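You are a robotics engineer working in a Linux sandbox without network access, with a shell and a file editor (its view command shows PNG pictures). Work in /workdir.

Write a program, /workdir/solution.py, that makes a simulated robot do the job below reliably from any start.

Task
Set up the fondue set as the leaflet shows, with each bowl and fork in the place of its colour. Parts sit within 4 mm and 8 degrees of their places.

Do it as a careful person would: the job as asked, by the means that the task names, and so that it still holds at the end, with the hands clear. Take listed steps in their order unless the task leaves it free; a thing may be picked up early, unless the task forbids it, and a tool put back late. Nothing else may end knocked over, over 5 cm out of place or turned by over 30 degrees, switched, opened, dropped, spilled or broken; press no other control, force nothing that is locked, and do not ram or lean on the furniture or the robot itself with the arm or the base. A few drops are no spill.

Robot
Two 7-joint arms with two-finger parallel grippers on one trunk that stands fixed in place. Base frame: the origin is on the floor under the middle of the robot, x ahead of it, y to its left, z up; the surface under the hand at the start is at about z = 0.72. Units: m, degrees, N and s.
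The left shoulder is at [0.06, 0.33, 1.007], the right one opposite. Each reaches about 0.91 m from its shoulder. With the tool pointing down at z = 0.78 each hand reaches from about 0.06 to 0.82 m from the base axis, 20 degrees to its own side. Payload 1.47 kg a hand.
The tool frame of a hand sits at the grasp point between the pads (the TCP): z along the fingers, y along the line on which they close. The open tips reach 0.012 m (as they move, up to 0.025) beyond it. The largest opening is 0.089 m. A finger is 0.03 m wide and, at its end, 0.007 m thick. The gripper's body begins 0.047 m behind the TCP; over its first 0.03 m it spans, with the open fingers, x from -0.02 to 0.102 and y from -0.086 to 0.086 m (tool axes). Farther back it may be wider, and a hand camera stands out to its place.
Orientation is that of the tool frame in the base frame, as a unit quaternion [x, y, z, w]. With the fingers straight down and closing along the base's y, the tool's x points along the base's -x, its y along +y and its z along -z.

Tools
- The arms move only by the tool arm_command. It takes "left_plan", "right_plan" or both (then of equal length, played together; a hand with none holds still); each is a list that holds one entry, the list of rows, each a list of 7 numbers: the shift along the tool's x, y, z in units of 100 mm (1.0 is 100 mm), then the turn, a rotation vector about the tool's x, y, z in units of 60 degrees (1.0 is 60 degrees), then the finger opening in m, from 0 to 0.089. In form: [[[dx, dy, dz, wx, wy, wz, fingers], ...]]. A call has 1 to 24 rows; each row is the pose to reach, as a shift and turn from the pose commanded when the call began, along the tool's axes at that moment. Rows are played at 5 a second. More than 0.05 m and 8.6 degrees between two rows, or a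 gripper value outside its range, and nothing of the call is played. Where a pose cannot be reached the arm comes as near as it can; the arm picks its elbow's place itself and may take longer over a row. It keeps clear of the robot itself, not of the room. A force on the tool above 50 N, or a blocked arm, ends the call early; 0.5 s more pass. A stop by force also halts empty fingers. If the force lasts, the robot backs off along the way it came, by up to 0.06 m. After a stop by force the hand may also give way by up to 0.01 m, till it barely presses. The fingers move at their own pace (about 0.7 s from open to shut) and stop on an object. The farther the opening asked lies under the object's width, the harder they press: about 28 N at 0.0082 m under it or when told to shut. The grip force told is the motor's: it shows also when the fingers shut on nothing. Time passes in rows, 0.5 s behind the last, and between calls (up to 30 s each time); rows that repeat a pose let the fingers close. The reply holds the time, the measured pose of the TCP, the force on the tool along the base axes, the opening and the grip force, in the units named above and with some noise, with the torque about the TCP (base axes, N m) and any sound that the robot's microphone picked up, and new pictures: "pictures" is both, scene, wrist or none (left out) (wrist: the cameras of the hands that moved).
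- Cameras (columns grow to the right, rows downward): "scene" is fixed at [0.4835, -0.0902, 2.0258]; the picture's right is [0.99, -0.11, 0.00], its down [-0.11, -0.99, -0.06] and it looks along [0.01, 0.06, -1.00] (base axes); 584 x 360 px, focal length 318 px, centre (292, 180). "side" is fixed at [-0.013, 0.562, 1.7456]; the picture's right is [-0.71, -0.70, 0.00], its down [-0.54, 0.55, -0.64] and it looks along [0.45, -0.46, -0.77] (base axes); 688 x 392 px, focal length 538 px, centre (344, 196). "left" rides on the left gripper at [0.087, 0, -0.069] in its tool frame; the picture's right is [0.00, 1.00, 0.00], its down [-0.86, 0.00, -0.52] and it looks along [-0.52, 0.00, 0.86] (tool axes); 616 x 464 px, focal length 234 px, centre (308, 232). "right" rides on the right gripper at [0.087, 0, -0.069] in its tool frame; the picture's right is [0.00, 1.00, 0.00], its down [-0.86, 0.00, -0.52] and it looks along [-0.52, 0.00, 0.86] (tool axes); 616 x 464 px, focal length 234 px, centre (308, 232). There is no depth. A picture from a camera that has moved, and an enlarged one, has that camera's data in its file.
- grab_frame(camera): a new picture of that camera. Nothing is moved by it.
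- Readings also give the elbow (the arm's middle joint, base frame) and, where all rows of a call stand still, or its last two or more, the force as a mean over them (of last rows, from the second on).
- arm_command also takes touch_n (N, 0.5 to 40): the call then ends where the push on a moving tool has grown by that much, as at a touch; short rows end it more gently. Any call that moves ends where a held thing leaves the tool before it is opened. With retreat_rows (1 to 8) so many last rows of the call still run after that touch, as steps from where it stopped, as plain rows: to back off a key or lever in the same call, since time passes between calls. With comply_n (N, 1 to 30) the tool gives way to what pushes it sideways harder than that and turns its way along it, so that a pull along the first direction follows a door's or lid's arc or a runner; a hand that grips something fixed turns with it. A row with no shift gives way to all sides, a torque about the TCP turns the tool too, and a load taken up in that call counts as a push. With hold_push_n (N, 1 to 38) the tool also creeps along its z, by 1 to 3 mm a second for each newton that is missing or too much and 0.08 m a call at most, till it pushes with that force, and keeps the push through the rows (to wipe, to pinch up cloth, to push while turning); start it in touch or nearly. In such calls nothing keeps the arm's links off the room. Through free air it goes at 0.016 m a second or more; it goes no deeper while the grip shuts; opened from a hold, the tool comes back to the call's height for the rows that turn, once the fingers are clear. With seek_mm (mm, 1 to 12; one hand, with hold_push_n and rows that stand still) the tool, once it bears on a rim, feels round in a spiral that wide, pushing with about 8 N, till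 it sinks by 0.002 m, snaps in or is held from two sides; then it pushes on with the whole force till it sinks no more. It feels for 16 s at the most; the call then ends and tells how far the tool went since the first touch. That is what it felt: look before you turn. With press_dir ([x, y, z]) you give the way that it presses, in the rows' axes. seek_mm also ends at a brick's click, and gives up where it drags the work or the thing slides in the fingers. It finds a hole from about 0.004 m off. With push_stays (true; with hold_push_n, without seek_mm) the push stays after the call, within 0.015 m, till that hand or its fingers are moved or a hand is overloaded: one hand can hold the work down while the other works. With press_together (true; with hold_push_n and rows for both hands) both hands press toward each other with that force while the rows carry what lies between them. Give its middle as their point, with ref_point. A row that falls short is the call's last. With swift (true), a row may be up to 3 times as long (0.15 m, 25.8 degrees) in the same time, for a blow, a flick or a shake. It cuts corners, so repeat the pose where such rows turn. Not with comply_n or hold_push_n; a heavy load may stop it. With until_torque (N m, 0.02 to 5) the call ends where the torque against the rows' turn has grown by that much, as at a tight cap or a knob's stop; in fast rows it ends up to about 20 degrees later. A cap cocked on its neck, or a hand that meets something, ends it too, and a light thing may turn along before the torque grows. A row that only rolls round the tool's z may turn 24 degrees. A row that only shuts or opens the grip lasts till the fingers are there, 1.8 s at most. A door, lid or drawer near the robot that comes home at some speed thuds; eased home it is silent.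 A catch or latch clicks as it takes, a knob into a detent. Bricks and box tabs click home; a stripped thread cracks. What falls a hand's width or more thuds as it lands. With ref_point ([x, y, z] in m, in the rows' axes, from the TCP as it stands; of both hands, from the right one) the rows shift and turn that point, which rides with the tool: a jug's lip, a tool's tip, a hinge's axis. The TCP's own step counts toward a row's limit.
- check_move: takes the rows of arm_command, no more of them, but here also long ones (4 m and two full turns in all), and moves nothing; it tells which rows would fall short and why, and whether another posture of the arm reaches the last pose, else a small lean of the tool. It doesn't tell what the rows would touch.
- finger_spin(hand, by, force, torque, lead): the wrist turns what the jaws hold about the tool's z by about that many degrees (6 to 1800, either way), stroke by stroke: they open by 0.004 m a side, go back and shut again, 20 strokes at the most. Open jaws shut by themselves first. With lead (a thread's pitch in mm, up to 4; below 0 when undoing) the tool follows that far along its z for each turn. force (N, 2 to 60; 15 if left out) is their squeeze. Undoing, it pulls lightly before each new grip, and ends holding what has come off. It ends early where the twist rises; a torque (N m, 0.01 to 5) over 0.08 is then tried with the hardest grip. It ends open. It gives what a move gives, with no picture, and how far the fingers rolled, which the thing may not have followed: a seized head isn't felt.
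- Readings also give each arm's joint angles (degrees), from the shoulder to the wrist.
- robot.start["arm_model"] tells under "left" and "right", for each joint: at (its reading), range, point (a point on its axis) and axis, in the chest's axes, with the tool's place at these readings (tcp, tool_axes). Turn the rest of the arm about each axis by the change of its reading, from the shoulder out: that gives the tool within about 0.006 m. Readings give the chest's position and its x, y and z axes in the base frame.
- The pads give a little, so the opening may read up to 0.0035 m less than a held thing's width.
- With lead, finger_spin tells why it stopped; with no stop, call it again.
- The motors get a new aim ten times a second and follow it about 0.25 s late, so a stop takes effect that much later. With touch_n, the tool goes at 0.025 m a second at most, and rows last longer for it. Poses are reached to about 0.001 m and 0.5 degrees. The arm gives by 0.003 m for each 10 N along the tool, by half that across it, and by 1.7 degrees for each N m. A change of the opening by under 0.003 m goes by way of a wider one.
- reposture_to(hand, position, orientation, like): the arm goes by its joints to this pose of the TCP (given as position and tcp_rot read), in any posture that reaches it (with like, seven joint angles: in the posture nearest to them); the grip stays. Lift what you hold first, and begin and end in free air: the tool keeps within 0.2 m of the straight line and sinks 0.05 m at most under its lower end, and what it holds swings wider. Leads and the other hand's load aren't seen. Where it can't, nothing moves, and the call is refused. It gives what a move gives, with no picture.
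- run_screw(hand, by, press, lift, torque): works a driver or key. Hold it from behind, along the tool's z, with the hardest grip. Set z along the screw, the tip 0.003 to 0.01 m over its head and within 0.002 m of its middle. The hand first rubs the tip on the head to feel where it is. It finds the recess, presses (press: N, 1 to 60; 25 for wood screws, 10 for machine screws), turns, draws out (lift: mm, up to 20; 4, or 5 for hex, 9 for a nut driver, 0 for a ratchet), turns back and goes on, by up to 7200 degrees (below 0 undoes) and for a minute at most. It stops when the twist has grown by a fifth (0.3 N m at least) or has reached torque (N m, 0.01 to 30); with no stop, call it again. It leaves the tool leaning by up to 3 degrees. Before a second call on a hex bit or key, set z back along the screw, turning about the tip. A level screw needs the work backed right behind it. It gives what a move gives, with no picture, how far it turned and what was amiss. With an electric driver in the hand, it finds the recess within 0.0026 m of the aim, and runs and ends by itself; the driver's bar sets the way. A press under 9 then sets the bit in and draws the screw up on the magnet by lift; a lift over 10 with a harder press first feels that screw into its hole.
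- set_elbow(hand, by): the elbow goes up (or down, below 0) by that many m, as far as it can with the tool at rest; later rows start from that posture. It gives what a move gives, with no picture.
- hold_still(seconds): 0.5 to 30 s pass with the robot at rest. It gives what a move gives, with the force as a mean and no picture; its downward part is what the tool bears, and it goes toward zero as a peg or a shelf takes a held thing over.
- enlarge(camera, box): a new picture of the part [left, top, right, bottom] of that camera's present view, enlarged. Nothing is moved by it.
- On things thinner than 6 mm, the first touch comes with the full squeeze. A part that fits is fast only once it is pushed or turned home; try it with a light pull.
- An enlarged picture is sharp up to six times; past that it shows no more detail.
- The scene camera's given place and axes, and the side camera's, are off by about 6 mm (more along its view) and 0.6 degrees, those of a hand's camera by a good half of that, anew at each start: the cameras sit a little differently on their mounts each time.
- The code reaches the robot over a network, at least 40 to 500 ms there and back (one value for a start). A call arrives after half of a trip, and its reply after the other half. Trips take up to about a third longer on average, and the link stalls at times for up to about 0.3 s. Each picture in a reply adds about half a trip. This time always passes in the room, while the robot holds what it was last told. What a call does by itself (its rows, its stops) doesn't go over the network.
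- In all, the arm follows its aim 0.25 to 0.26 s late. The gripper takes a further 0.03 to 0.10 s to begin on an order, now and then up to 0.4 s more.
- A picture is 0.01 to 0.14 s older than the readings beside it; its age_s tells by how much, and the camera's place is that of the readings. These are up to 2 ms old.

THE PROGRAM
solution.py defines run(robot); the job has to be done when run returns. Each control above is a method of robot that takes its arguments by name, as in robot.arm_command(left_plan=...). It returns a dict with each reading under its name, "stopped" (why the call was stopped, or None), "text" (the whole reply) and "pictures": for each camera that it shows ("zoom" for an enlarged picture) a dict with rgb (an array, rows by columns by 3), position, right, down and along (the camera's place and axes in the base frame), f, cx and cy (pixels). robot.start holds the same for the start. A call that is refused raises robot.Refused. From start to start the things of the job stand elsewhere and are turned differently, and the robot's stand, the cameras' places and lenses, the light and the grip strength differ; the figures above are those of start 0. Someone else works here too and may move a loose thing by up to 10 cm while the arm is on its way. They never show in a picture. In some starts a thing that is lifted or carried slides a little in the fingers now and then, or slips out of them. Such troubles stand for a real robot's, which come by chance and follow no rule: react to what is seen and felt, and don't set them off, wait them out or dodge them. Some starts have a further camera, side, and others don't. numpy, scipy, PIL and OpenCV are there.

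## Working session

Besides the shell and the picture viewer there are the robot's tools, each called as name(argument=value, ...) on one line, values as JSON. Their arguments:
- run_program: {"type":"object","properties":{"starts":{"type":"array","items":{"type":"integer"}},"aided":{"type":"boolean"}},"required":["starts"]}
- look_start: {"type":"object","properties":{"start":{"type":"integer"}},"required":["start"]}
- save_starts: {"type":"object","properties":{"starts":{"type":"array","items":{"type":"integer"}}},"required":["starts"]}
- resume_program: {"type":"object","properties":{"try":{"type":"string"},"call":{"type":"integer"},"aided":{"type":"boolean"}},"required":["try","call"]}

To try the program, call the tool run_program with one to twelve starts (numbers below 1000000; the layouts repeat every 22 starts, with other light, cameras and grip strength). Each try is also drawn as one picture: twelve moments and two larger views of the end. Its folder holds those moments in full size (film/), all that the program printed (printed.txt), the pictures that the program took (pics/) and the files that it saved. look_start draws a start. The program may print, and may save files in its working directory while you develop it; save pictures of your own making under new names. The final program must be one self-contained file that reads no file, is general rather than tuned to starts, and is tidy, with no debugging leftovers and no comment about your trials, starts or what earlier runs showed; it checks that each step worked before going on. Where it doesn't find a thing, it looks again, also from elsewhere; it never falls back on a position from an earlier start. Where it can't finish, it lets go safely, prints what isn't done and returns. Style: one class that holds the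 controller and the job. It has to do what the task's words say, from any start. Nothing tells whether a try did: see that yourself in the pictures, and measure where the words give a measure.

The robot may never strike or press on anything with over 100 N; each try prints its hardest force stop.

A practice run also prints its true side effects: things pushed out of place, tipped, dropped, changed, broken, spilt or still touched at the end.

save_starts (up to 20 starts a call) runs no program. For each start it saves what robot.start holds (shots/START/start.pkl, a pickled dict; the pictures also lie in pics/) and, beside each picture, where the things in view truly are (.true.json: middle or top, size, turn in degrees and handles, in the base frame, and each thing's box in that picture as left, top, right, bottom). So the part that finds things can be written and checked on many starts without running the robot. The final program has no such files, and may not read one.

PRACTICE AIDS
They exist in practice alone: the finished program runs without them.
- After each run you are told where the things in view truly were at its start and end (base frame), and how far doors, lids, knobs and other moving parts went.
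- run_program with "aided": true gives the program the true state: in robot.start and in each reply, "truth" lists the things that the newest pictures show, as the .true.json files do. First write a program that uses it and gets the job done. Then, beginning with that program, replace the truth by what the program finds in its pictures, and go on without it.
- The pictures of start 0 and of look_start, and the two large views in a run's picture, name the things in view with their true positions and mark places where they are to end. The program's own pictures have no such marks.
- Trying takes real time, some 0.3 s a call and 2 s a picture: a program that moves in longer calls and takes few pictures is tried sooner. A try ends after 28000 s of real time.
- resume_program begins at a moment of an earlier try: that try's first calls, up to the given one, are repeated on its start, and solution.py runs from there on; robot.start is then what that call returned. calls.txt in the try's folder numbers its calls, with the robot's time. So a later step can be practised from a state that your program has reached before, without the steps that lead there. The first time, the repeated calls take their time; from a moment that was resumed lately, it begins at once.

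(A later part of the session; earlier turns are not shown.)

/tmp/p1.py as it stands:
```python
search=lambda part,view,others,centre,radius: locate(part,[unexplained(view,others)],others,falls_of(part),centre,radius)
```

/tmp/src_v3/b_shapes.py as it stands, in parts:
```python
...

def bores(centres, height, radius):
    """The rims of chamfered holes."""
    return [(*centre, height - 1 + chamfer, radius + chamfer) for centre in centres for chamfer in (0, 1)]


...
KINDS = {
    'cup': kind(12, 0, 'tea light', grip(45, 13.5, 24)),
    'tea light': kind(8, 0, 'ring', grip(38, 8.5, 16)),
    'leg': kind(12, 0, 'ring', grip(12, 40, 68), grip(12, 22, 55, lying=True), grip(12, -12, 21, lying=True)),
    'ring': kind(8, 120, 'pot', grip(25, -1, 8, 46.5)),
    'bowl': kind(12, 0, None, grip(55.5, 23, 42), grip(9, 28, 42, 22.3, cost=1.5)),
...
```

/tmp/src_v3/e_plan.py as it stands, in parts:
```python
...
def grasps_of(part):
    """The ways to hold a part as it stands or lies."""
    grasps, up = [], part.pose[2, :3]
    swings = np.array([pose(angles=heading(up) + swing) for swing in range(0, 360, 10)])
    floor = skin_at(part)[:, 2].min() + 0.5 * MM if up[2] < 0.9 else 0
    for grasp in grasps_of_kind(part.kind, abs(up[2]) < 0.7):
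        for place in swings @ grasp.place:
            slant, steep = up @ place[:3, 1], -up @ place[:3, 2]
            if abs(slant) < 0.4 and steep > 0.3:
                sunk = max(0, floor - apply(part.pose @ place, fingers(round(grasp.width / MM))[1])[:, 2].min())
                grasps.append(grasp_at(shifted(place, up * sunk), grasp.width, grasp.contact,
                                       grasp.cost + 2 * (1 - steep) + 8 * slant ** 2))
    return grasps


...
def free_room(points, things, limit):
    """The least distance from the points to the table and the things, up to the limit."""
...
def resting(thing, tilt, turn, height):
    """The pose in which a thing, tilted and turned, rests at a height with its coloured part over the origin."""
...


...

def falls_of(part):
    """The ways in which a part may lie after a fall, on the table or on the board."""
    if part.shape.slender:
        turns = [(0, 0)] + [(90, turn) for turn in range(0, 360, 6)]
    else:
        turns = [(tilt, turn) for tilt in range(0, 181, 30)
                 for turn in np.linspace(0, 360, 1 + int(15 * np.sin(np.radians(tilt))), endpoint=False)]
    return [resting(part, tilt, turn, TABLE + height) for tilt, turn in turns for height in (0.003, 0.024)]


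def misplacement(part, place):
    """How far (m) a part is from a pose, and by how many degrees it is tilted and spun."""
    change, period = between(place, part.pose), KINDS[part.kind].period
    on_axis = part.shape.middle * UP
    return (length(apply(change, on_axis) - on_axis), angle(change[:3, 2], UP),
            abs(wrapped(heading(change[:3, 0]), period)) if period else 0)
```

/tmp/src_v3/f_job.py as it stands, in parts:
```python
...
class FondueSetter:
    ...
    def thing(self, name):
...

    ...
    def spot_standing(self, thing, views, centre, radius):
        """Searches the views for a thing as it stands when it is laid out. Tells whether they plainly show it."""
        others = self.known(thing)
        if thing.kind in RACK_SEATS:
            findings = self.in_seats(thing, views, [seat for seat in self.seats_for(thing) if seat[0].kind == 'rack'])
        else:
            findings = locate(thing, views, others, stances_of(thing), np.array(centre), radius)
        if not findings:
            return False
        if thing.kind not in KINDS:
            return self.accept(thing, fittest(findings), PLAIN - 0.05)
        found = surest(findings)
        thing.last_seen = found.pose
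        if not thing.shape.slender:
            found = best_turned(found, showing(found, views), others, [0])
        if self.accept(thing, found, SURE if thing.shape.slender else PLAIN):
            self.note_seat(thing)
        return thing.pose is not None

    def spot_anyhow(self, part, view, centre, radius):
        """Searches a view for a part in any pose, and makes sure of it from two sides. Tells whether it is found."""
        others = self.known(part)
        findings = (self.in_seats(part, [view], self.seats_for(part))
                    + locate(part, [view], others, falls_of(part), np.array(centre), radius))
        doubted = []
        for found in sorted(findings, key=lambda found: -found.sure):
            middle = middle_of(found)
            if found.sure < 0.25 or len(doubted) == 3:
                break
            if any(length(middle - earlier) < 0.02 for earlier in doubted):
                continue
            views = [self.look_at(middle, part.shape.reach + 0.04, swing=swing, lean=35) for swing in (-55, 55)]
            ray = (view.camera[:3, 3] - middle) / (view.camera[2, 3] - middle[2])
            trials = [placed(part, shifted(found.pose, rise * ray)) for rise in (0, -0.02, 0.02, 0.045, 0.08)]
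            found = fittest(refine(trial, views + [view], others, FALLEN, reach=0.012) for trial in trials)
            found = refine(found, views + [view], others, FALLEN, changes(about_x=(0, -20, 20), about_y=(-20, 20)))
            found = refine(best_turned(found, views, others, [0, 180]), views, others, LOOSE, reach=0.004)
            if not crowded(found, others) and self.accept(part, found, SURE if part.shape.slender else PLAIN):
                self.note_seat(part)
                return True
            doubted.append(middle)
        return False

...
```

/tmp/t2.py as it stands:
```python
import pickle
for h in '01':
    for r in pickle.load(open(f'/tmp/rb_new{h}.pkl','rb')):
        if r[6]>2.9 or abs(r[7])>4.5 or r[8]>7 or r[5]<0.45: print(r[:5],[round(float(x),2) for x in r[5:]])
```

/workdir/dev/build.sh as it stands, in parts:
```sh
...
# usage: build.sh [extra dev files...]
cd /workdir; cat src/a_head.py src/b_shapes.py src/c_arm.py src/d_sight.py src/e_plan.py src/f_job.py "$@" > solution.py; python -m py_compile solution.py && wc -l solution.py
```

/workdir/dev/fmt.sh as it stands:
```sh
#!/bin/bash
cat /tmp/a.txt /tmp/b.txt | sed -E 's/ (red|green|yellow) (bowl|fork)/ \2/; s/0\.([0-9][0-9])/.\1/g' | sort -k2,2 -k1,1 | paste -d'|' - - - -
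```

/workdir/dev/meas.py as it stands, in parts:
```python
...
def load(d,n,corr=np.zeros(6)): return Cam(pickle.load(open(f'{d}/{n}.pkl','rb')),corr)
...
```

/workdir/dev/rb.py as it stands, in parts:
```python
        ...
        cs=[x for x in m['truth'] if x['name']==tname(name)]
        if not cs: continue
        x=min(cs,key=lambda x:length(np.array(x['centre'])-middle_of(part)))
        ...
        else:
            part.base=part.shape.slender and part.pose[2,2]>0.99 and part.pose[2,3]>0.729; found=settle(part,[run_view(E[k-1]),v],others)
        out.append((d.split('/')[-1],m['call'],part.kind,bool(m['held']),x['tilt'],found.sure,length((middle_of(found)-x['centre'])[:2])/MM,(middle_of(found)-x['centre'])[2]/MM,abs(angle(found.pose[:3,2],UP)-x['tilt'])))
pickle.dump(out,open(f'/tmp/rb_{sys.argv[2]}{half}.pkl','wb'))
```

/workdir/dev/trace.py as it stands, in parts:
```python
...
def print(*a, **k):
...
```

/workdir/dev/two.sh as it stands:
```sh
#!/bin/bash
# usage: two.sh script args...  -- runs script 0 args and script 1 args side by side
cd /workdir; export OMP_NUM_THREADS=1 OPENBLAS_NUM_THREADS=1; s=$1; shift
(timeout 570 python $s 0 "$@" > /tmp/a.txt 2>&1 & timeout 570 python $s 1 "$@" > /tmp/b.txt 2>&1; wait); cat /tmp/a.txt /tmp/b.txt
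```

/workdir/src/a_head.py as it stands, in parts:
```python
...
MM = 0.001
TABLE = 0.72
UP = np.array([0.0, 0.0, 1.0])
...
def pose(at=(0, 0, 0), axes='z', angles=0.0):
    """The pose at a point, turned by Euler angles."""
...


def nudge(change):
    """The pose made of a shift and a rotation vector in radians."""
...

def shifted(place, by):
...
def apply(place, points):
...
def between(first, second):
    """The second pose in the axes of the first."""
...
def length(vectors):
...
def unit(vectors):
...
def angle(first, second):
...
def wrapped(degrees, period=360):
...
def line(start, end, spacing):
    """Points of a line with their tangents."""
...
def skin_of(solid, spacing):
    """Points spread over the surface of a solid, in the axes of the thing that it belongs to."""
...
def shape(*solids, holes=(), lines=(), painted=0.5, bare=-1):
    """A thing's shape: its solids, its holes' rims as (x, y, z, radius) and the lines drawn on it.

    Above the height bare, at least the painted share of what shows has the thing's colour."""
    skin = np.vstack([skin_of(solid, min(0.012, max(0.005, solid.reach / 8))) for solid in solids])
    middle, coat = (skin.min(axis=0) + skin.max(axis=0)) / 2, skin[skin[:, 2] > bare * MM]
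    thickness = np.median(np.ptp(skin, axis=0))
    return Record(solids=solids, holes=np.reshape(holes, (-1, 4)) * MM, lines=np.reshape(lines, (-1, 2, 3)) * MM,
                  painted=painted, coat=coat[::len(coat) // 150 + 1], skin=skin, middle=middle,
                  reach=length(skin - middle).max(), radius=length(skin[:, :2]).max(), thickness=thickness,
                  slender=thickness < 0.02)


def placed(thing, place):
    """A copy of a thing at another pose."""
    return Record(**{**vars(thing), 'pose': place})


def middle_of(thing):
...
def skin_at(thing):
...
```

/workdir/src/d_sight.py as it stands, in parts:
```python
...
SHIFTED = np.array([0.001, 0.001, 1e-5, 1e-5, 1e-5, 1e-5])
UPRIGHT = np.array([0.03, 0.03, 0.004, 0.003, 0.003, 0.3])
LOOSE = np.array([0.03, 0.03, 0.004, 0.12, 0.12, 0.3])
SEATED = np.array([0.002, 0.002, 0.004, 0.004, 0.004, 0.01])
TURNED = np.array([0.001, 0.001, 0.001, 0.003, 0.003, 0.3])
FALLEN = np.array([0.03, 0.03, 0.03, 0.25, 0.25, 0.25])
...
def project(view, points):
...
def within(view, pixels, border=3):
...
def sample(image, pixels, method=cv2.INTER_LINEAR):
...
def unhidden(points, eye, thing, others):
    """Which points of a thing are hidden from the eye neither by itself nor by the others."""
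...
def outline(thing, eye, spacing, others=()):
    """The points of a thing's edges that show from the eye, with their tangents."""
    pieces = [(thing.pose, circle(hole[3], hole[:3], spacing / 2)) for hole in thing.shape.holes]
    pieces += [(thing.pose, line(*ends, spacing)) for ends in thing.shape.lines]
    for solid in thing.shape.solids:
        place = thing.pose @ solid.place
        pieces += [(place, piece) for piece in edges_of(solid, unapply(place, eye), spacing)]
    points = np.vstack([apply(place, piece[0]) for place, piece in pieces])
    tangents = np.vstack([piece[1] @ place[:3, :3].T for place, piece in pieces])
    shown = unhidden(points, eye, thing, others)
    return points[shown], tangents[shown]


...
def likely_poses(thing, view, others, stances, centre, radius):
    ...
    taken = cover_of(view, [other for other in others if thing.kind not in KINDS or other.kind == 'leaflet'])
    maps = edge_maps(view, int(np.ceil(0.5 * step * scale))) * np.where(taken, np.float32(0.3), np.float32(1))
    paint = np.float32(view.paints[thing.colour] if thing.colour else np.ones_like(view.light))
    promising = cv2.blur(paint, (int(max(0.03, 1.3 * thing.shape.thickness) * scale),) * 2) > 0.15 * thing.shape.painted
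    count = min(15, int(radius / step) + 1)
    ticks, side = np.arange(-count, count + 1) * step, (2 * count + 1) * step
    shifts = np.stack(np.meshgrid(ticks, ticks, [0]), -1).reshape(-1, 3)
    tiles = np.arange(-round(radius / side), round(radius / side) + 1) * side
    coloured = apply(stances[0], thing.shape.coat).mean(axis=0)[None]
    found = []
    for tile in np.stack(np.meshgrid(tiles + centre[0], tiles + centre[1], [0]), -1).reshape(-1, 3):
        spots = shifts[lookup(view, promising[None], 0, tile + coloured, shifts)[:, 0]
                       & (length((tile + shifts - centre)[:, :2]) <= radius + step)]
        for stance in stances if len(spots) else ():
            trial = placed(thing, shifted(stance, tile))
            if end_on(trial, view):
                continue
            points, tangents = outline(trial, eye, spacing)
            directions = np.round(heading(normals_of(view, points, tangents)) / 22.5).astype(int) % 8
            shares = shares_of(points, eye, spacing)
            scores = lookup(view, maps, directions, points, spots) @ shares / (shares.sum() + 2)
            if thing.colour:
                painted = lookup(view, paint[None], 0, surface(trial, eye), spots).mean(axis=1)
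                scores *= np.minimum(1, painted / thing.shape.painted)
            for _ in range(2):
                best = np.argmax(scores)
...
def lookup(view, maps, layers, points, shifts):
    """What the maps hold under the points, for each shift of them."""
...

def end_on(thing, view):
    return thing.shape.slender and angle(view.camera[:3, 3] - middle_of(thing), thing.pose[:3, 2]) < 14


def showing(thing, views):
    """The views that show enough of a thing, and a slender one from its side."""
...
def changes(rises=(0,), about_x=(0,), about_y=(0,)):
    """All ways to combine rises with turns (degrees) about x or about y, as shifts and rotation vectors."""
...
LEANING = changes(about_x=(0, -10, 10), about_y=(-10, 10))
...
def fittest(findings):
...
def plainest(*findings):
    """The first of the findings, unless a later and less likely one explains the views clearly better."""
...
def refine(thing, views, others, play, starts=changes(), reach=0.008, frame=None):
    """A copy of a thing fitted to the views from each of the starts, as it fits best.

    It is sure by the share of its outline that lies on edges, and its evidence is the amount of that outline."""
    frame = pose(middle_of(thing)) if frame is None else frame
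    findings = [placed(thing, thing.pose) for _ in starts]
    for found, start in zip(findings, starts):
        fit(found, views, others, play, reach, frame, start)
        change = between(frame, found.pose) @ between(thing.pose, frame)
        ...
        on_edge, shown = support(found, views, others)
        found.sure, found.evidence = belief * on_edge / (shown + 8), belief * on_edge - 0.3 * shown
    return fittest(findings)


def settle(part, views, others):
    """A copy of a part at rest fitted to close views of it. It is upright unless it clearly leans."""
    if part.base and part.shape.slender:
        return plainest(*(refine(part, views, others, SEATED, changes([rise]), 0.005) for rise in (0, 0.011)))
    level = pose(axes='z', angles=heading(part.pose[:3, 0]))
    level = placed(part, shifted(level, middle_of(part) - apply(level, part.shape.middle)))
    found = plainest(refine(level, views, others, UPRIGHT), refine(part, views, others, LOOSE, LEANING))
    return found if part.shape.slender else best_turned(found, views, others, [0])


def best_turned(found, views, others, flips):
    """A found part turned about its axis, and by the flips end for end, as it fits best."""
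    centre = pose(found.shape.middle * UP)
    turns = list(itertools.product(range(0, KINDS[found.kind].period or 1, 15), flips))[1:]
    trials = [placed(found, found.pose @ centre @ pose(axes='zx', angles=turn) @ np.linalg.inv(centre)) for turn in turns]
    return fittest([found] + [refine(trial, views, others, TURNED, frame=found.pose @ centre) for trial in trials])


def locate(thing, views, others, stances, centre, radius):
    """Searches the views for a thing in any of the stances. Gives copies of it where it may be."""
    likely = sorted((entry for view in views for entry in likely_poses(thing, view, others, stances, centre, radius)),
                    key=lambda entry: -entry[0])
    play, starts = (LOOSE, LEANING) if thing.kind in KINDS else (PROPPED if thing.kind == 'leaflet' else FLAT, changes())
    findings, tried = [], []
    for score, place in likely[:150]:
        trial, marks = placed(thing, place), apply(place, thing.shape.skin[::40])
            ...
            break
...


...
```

View /tmp/m.png

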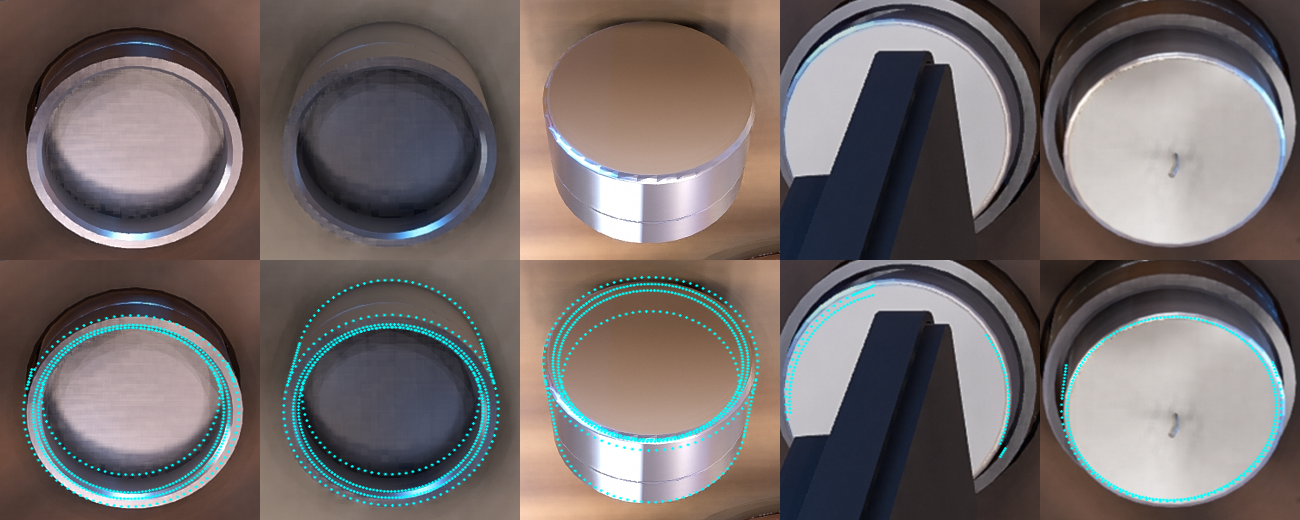

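```bash
cd /workdir; python - <<'E'
p='src/d_sight.py'; s=open(p).read()
a=s.index("    coloured = apply(stances[0]"); b=s.index("            points, tangents = outline(trial, eye, spacing)")
s=s[:a]+'''    coloured = np.array([apply(stance, thing.shape.coat).mean(axis=0) for stance in stances])
    found = []
    for tile in np.stack(np.meshgrid(tiles + centre[0], tiles + centre[1], [0]), -1).reshape(-1, 3):
        inside = shifts[length((tile + shifts - centre)[:, :2]) <= radius + step]
        for stance, worthwhile in zip(stances, lookup(view, promising[None], 0, tile + coloured, inside).T):
            trial, spots = placed(thing, shifted(stance, tile)), inside[worthwhile]
            if not len(spots) or end_on(trial, view):
                continue
'''+s[b:]
s=s.replace('''def end_on(thing, view):''','''def wick_evidence(thing, views, others):
    """How strongly the views speak for a tea light's wick being where it is thought to be, or against it."""
    evidence = 0.0
    for view in views if thing.kind == 'tea light' else ():
        points = apply(thing.pose, WICK)
        pixels = project(view, points)
        if within(view, pixels).all() and unhidden(points, view.camera[:3, 3], thing, [view.body, *others]).all():
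            slopes = np.hypot(*(length(sample(slope, pixels[None])) for slope in view.slopes))
            evidence += 40 * np.clip((slopes / sample(view.light, pixels[None])).max() / 0.04 - 1, -1, 1)
    return evidence


def end_on(thing, view):''')
s=s.replace('''        found.sure, found.evidence = belief * on_edge / (shown + 8), belief * on_edge - 0.3 * shown
''','''        found.sure, found.evidence = belief * on_edge / (shown + 8), belief * on_edge - 0.3 * shown
''')
a=s.index("def settle("); b=s.index("def locate(")
s=s[:a]+'''def settle(part, views, others):
    """A copy of a part at rest fitted to close views of it. It rests squarely on what is under it unless it clearly leans."""
    if part.base and part.shape.slender:
        return plainest(*(refine(part, views, others, SEATED, changes([rise]), 0.005) for rise in (0, 0.011)))
    tilt, pivot = angle(part.pose[:3, 2], UP), pose(middle_of(part))
    turn = unit(np.cross(part.pose[:3, 2], UP)) * np.radians(wrapped(tilt, 90))
    square = placed(part, pivot @ nudge(np.r_[0, 0, 0, turn]) @ between(pivot, part.pose))
    gap = 0 if part.base else np.clip(free_room(skin_at(square), others, 0.01), -0.01, 0.01)
    found = plainest(refine(square, views, others, RESTING, frame=None, starts=changes([-gap])),
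                     refine(square, views, others, UPRIGHT), refine(part, views, others, LOOSE, LEANING))
    return best_turned(found, views, others, [0, 180] if tilt > 30 else [0])


def best_turned(found, views, others, flips):
    """A found part turned about its axis, and by the flips end for end, if it then fits better."""
    centre = pose(found.shape.middle * UP)
    spins = [0] if found.shape.slender else range(0, KINDS[found.kind].period or 1, 15)
    trials = [placed(found, found.pose @ centre @ pose(axes='zx', angles=turn) @ np.linalg.inv(centre))
              for turn in list(itertools.product(spins, flips))[1:]]
    findings = [found] + [refine(trial, views, others, TURNED, frame=found.pose @ centre) for trial in trials]
    return max(findings, key=lambda trial: (trial.evidence + wick_evidence(trial, views, others)
                                            + (trial is found) * 0.04 * abs(found.evidence)))


'''+s[b:]
s=s.replace('''    found = plainest(refine(square, views, others, RESTING, frame=None, starts=changes([-gap])),
''','''    found = plainest(refine(placed(part, shifted(square.pose, -gap * UP)), views, others, RESTING),
''')
s=s.replace("UPRIGHT = np.array([0.03, 0.03, 0.004, 0.003, 0.003, 0.3])","RESTING = np.array([0.03, 0.03, 0.0002, 0.002, 0.002, 0.3])\nLEVEL = np.array([0.03, 0.03, 0.004, 0.003, 0.003, 0.3])").replace("others, UPRIGHT)","others, LEVEL)")
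open(p,'w').write(s)
p='src/b_shapes.py'; s=open(p).read()
s=s.replace('''

def bores(''','''WICK = np.array(list(itertools.product(np.linspace(-3, 3, 13), np.linspace(-3, 3, 13), [17]))) * MM


def bores(''',1)
open(p,'w').write(s)
p='src/e_plan.py'; s=open(p).read()
a=s.index("def falls_of("); b=s.index("def misplacement(")
s=s[:a]+'''def falls_of(part):
    """The ways in which a part may rest after a fall: on the table, on the board or on the stand."""
    if part.shape.slender:
        turns = [(0, 0)] + [(90, turn) for turn in range(0, 360, 6)]
    else:
        turns = [(tilt, turn) for tilt in ((0, 20) if part.kind == 'ring' else range(0, 181, 30))
                 for turn in np.linspace(0, 360, 1 + int(15 * np.sin(np.radians(tilt))), endpoint=False)]
    return [resting(part, tilt, turn, TABLE + height) for tilt, turn in turns for height in (0.003, 0.024, 0.085)]


'''+s[b:]
s=s.replace("grasp.cost + 2 * (1 - steep) + 8 * slant ** 2))","grasp.cost + 2 * (1 - steep) + 8 * slant ** 2 + unseen))")
s=s.replace("                sunk = max(0, floor","                unseen = max(0, -15 * place[:2, 0] @ part.shape.middle[:2])\n                sunk = max(0, floor")
open(p,'w').write(s)
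E
sed -i "s/abs(angle(found.pose\[:3,2\],UP)-x\['tilt'\])))/abs(angle(found.pose[:3,2],UP)-x['tilt']) if part.kind not in ('pot','ring') else abs(wrapped(heading(found.pose[:3,0])-x['yaw'],KINDS[part.kind].period))))/; s/part.base=part.shape.slender and part.pose\[2,2\]>0.99 and part.pose\[2,3\]>0.729;/part.base=part.pose[2,2]>0.9999 and (part.pose[2,3]>0.729 if part.shape.slender else (np.abs(unapply(th[0].pose,part.pose[:3,3])[:2])<(0.12,0.05)).all() and abs(part.pose[2,3]-0.744)>0.003);/" dev/rb.py
export OMP_NUM_THREADS=1 OPENBLAS_NUM_THREADS=1
time (for h in 0 1; do python dev/rb.py $h new '016_start*' '017_start5[0-4]' > /tmp/r$h.txt 2>&1 & done; wait); cat /tmp/r0.txt | tail -5; python dev/rbs.py new | grep -v "fork  .*held\|leg .*held\|bowl .*held"; python /tmp/t2.py
```

```text
bowl      rest   | n134 sure 0.32 0.82 xy 0.7 3.0 z 0.3 12.1 t 1.3 149
bowl      rest L | n  7 sure 0.60 0.74 xy 0.7 1.1 z 0.8 1.7 t 2.0  12
cup       rest   | n 40 sure 0.65 0.77 xy 0.9 2.8 z 0.8 4.9 t 1.2  12
cup       rest L | n  6 sure 0.52 0.64 xy 0.5 1.0 z 0.2 0.4 t 1.6   4
cup       held   | n 23 sure 0.61 0.72 xy 0.6 1.6 z 0.5 3.3 t 1.3   6
fork      rest   | n 82 sure 0.45 0.78 xy 0.7 1.5 z 0.5 1.9 t 0.1   0
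fork      rest L | n  7 sure 0.71 0.75 xy 0.5 0.9 z 0.4 0.6 t 0.1   0
leg       rest   | n 88 sure 0.72 0.82 xy 0.6 1.3 z 0.7 1.8 t 0.0   0
leg       rest L | n  6 sure 0.76 0.87 xy 0.7 1.8 z 0.1 0.2 t 0.0   0
lid       rest   | n 22 sure 0.73 0.81 xy 0.8 1.8 z 1.5 2.4 t 0.4   1
lid       held   | n 11 sure 0.67 0.78 xy 0.9 1.2 z 1.2 1.8 t 0.6   2
pot       rest   | n 25 sure 0.67 0.76 xy 4.2 47.9 z 0.8 1.9 t 7.7 103
pot       held   | n 12 sure 0.69 0.76 xy 1.0 2.7 z 1.3 1.7 t 2.6   4
ring      rest   | n 24 sure 0.77 0.82 xy 0.5 1.1 z 0.2 0.3 t 0.7   1
ring      held   | n 11 sure 0.76 0.79 xy 0.7 0.9 z 0.3 0.5 t 0.9   1
tea light rest   | n 59 sure 0.68 0.87 xy 0.9 2.9 z 1.3 5.2 t 2.2   5
tea light held   | n 23 sure 0.74 0.80 xy 0.8 1.4 z 0.7 2.0 t 2.5   4
('016_start13', 65, 'cup', False, 0) [0.67, 1.22, -4.86, 12.32]
('016_start3', 300, 'fork', False, 0) [0.45, 0.31, -0.71, 0.04]
('016_start3', 330, 'pot', False, 0) [0.78, 47.89, 1.18, 102.55]
('016_start43', 63, 'cup', False, 0) [0.71, 2.79, -3.96, 10.56]
('016_start43', 338, 'pot', False, 0) [0.73, 30.28, 0.64, 58.31]
('017_start50', 876, 'fork', True, 0) [0.35, 1.24, 0.52, 0.26]
('016_start24', 286, 'fork', True, 0) [0.37, 0.25, 0.75, 0.32]
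('016_start29', 69, 'cup', False, 0) [0.77, 2.1, -1.59, 8.01]
('016_start29', 326, 'fork', True, 0) [0.41, 0.39, -0.42, 0.5]
('016_start33', 327, 'pot', False, 0) [0.75, 6.11, 0.53, 10.66]
('017_start51', 303, 'tea light', False, 0) [0.83, 2.85, 5.24, 0.05]
('017_start51', 312, 'tea light', False, 0) [0.84, 2.89, 4.65, 0.05]
('017_start51', 562, 'bowl', False, 69) [0.6, 0.62, 1.67, 12.1]
('017_start54', 332, 'tea light', False, 0) [0.82, 2.05, 4.59, 0.13]
('017_start54', 1055, 'bowl', False, 22) [0.32, 3.01, 12.07, 149.0]
real	3m37.847s
user	6m31.005s
sys	0m1.139s
```

```bash
cd /workdir; dev/two.sh dev/fb.py /tmp/p1.py >/dev/null; dev/fmt.sh | tr '|' '\n' | grep -v ' +' | tr '\n' '|'; echo; dev/fmt.sh | tr '|' '\n' | grep  'cup\|ring\|tea' | tr '\n' '|'
```

```text
46:817 fork t79 ~.67 t89 /.68 6s|49:435 fork t0 MISSED /.24 4s|56:577 fork t90 MISSED /.00 5s|48:178 leg t0 MISSED /.44 14s|48:546 leg t0 MISSED /.48 12s|49:197 leg t90 ~.81 t88 /.86 13s|51:140 leg t0 MISSED /.46 16s|51:342 leg t97 ~.82 t94 /.85 14s|53:548 leg t0 MISSED /.45 16s||||
46:55 cup t129 +.49 t133 /.41 23s|48:71 cup t0 +.75 t179  24s|50:53 cup t90 +.59 t89  24s|53:65 cup t55 +.56 t56  25s|46:555 ring t0 +.60 t8  2s|50:245 ring t0 +.22 t23  3s|54:350 ring t12 +.24 t25  2s|48:101 tea light t180 +.86 t2  16s|56:73 tea light t17 +.85 t173  14s|
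```

```bash
cd /workdir; python - <<'E'
p='src/d_sight.py'; s=open(p).read()
a=s.index("def best_turned("); b=s.index("def locate(")
s=s[:a]+'''def best_spun(found, views, others):
    """A found part, turned about its axis till its handle or holes fit best."""
    if found.shape.slender or not KINDS[found.kind].period:
        return found
    detail = Record(**{**vars(found), 'shape': off_axis(found.shape)})
    findings = [refine(placed(detail, found.pose @ pose(angles=spin)), views, others, SPUN, reach=0.006, frame=found.pose)
                for spin in range(0, KINDS[found.kind].period, 8)]
    return placed(found, plainest(findings[0], fittest(findings)).pose)


def best_flipped(found, views, others):
    """A found part as it is or end for end, whichever fits better."""
    centre = pose(found.shape.middle * UP)
    flipped = placed(found, found.pose @ centre @ pose(axes='y', angles=180) @ np.linalg.inv(centre))
    findings = [refine(trial, views, others, LOOSE, reach=0.004) for trial in (found, flipped)]
    return max(findings, key=lambda trial: trial.evidence + wick_evidence(trial, views, others))


'''+s[b:]
s=s.replace("    return best_turned(found, views, others, [0, 180] if tilt > 30 else [0])","    return best_spun(best_flipped(found, views, others) if tilt > 30 else found, views, others)")
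s=s.replace("TURNED = np.array([0.001, 0.001, 0.001, 0.003, 0.003, 0.3])","SPUN = np.array([1e-5, 1e-5, 1e-5, 1e-5, 1e-5, 0.3])")
s=s.replace('''    pieces += [(thing.pose, line(*ends, spacing)) for ends in thing.shape.lines]
    for solid in thing.shape.solids:''','''    pieces += [(thing.pose, line(*ends, spacing)) for ends in thing.shape.lines]
    for solid in thing.shape.drawn:''')
open(p,'w').write(s)
p='src/a_head.py'; s=open(p).read()
s=s.replace('''    return Record(solids=solids, holes=np.reshape(holes, (-1, 4)) * MM, lines=np.reshape(lines, (-1, 2, 3)) * MM,
                  painted=painted,''','''    return Record(solids=solids, drawn=solids, holes=np.reshape(holes, (-1, 4)) * MM,
                  lines=np.reshape(lines, (-1, 2, 3)) * MM, painted=painted,''')
s=s.replace('''def placed(thing''','''def off_axis(whole):
    """A round shape of which only that shows which is off its axis."""
    return Record(**{**vars(whole), 'drawn': whole.solids[1:], 'holes': whole.holes[whole.holes[:, :2].any(axis=1)],
                     'coat': skin_of(whole.solids[-1], 0.008), 'painted': 0.5})


def placed(thing''')
open(p,'w').write(s)
p='src/f_job.py'; s=open(p).read()
s=s.replace('''        if not thing.shape.slender:
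            found = best_turned(found, showing(found, views), others, [0])
''','''        found = best_spun(found, showing(found, views), others)
''')
s=s.replace("            found = refine(best_turned(found, views, others, [0, 180]), views, others, LOOSE, reach=0.004)","            found = best_spun(best_flipped(found, views, others), views, others)")
open(p,'w').write(s)
E
sed -i "s/^        if not cs: continue/        if not cs or part.kind not in os.environ.get('K',part.kind): continue/; s/else abs(wrapped(heading(found.pose\[:3,0\])-x\['yaw'\],KINDS\[part.kind\].period))/else wrapped(heading(found.pose[:3,0])-x['yaw'],KINDS[part.kind].period)/" dev/rb.py
export OMP_NUM_THREADS=1 OPENBLAS_NUM_THREADS=1
(for h in 0 1; do K="pot ring" python dev/rb.py $h pr '01[67]_start*' > /tmp/r$h.txt 2>&1 & done; wait); cat /tmp/r0.txt | tail -5; python - <<'E'
import pickle,numpy as np
R=[r for h in '01' for r in pickle.load(open(f'/tmp/rb_pr{h}.pkl','rb'))]
for k in ('pot','ring'):
    for h in (False,True): print(k,h,' '.join(f'{r[8]:.1f}' for r in R if r[2]==k and r[3]==h))
print([(r[:2],round(r[8])) for r in R if abs(r[8])>3])
E
```

```text
pot False 1.7 0.7 1.4 -0.3 0.2 0.8 0.5 1.2 2.9 -0.3 -0.1 -0.6 -1.0 -1.2 -0.6 -0.9 -1.2 -0.0 -0.3 -1.4 -1.7 -0.1 0.3 1.7 -0.1 -2.1 -2.4 -0.2 -0.7 -2.5 -0.9
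pot True 1.5 -1.1 3.6 2.9 1.1 -3.5 -2.9 -3.5 -3.6 -3.2 -3.1 0.3 -4.1 0.7 3.5 3.1 -4.5 -1.3 -3.8 -3.3
ring False 0.3 -1.4 -0.7 -0.7 -0.8 -1.4 0.1 1.2 0.9 0.3 -0.8 -0.4 -0.6 -1.3 0.4 0.4 -0.7 -0.9 -0.4 -1.0 -0.4 -0.8 -1.2 -1.0 -1.3 -0.8 -0.7 -0.8 0.9 0.8
ring True -0.6 1.0 -0.7 1.0 0.5 -1.2 -0.9 1.2 -1.4 -0.7 -0.8 -0.6 1.5
[(('016_start27', 312), 4), (('016_start43', 345), -3), (('017_start46', 1204), -4), (('017_start46', 1220), -4), (('017_start46', 1229), -3), (('017_start46', 1246), -3), (('016_start1', 351), -4), (('016_start24', 326), 4), (('016_start24', 328), 3), (('016_start29', 349), -4), (('017_start56', 628), -4), (('017_start56', 631), -3)]
```

```bash
cd /workdir; ls; ls dev src runs | head -150; wc -l src/*.py
```

```text
__pycache__
dev
pics
runs
shots
solution.py
src
start0
dev:
base.py
build.sh
cal0.pkl
cal1.pkl
cal10.pkl
cal2.pkl
cal3.pkl
cal4.pkl
cal5.pkl
cal6.pkl
cal7.pkl
cal8.pkl
cal9.pkl
cases.py
collect.py
corr0.npy
corr0R.npy
cs.py
drops.py
exp_head.py
fb.py
fmt.sh
hb.py
hb2.py
held.py
kin0.py
leaf.py
leaflets.pkl
leafmosaic.py
lg.sh
lib.py
m1.py
m2.py
m3.py
m4.py
m5.py
m6.py
m7.py
mb.py
meas.py
mk.sh
mock.py
montage.py
mv.py
p1.py
rb.py
rbs.py
refit.py
rz.py
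show.py
stress.py
sv.py
sv2.py
sv3.py
sv4.py
t1.py
t2.py
tab.py
things0.pkl
things1.pkl
things10.pkl
things2.pkl
things3.pkl
things4.pkl
things5.pkl
things6.pkl
things7.pkl
things8.pkl
things9.pkl
trace.py
two.sh
v.py
vv.py

runs:
002_start1
004_start0
005_start0
006_start0
007_start0
008_start0
009_start0
010_start0
010_start1
010_start10
010_start2
010_start3
010_start4
010_start5
010_start6
010_start7
010_start8
010_start9
011_start0
012_start0
013_start0
014_start0
014_start11
014_start12
014_start13
014_start14
014_start15
014_start16
014_start17
014_start18
014_start19
014_start20
014_start21
015_start0
015_start1
015_start13
015_start16
015_start19
015_start3
015_start4
015_start8
016_start0
016_start1
016_start13
016_start16
016_start19
016_start24
016_start27
016_start29
016_start3
016_start33
016_start43
016_start8
017_start46
017_start48
017_start49
017_start50
017_start51
017_start53
017_start54
017_start56

src:
a_head.py
b_shapes.py
c_arm.py
d_sight.py
e_plan.py
f_job.py
  246 src/a_head.py
   87 src/b_shapes.py
   64 src/c_arm.py
  384 src/d_sight.py
  213 src/e_plan.py
  606 src/f_job.py
 1600 total
```

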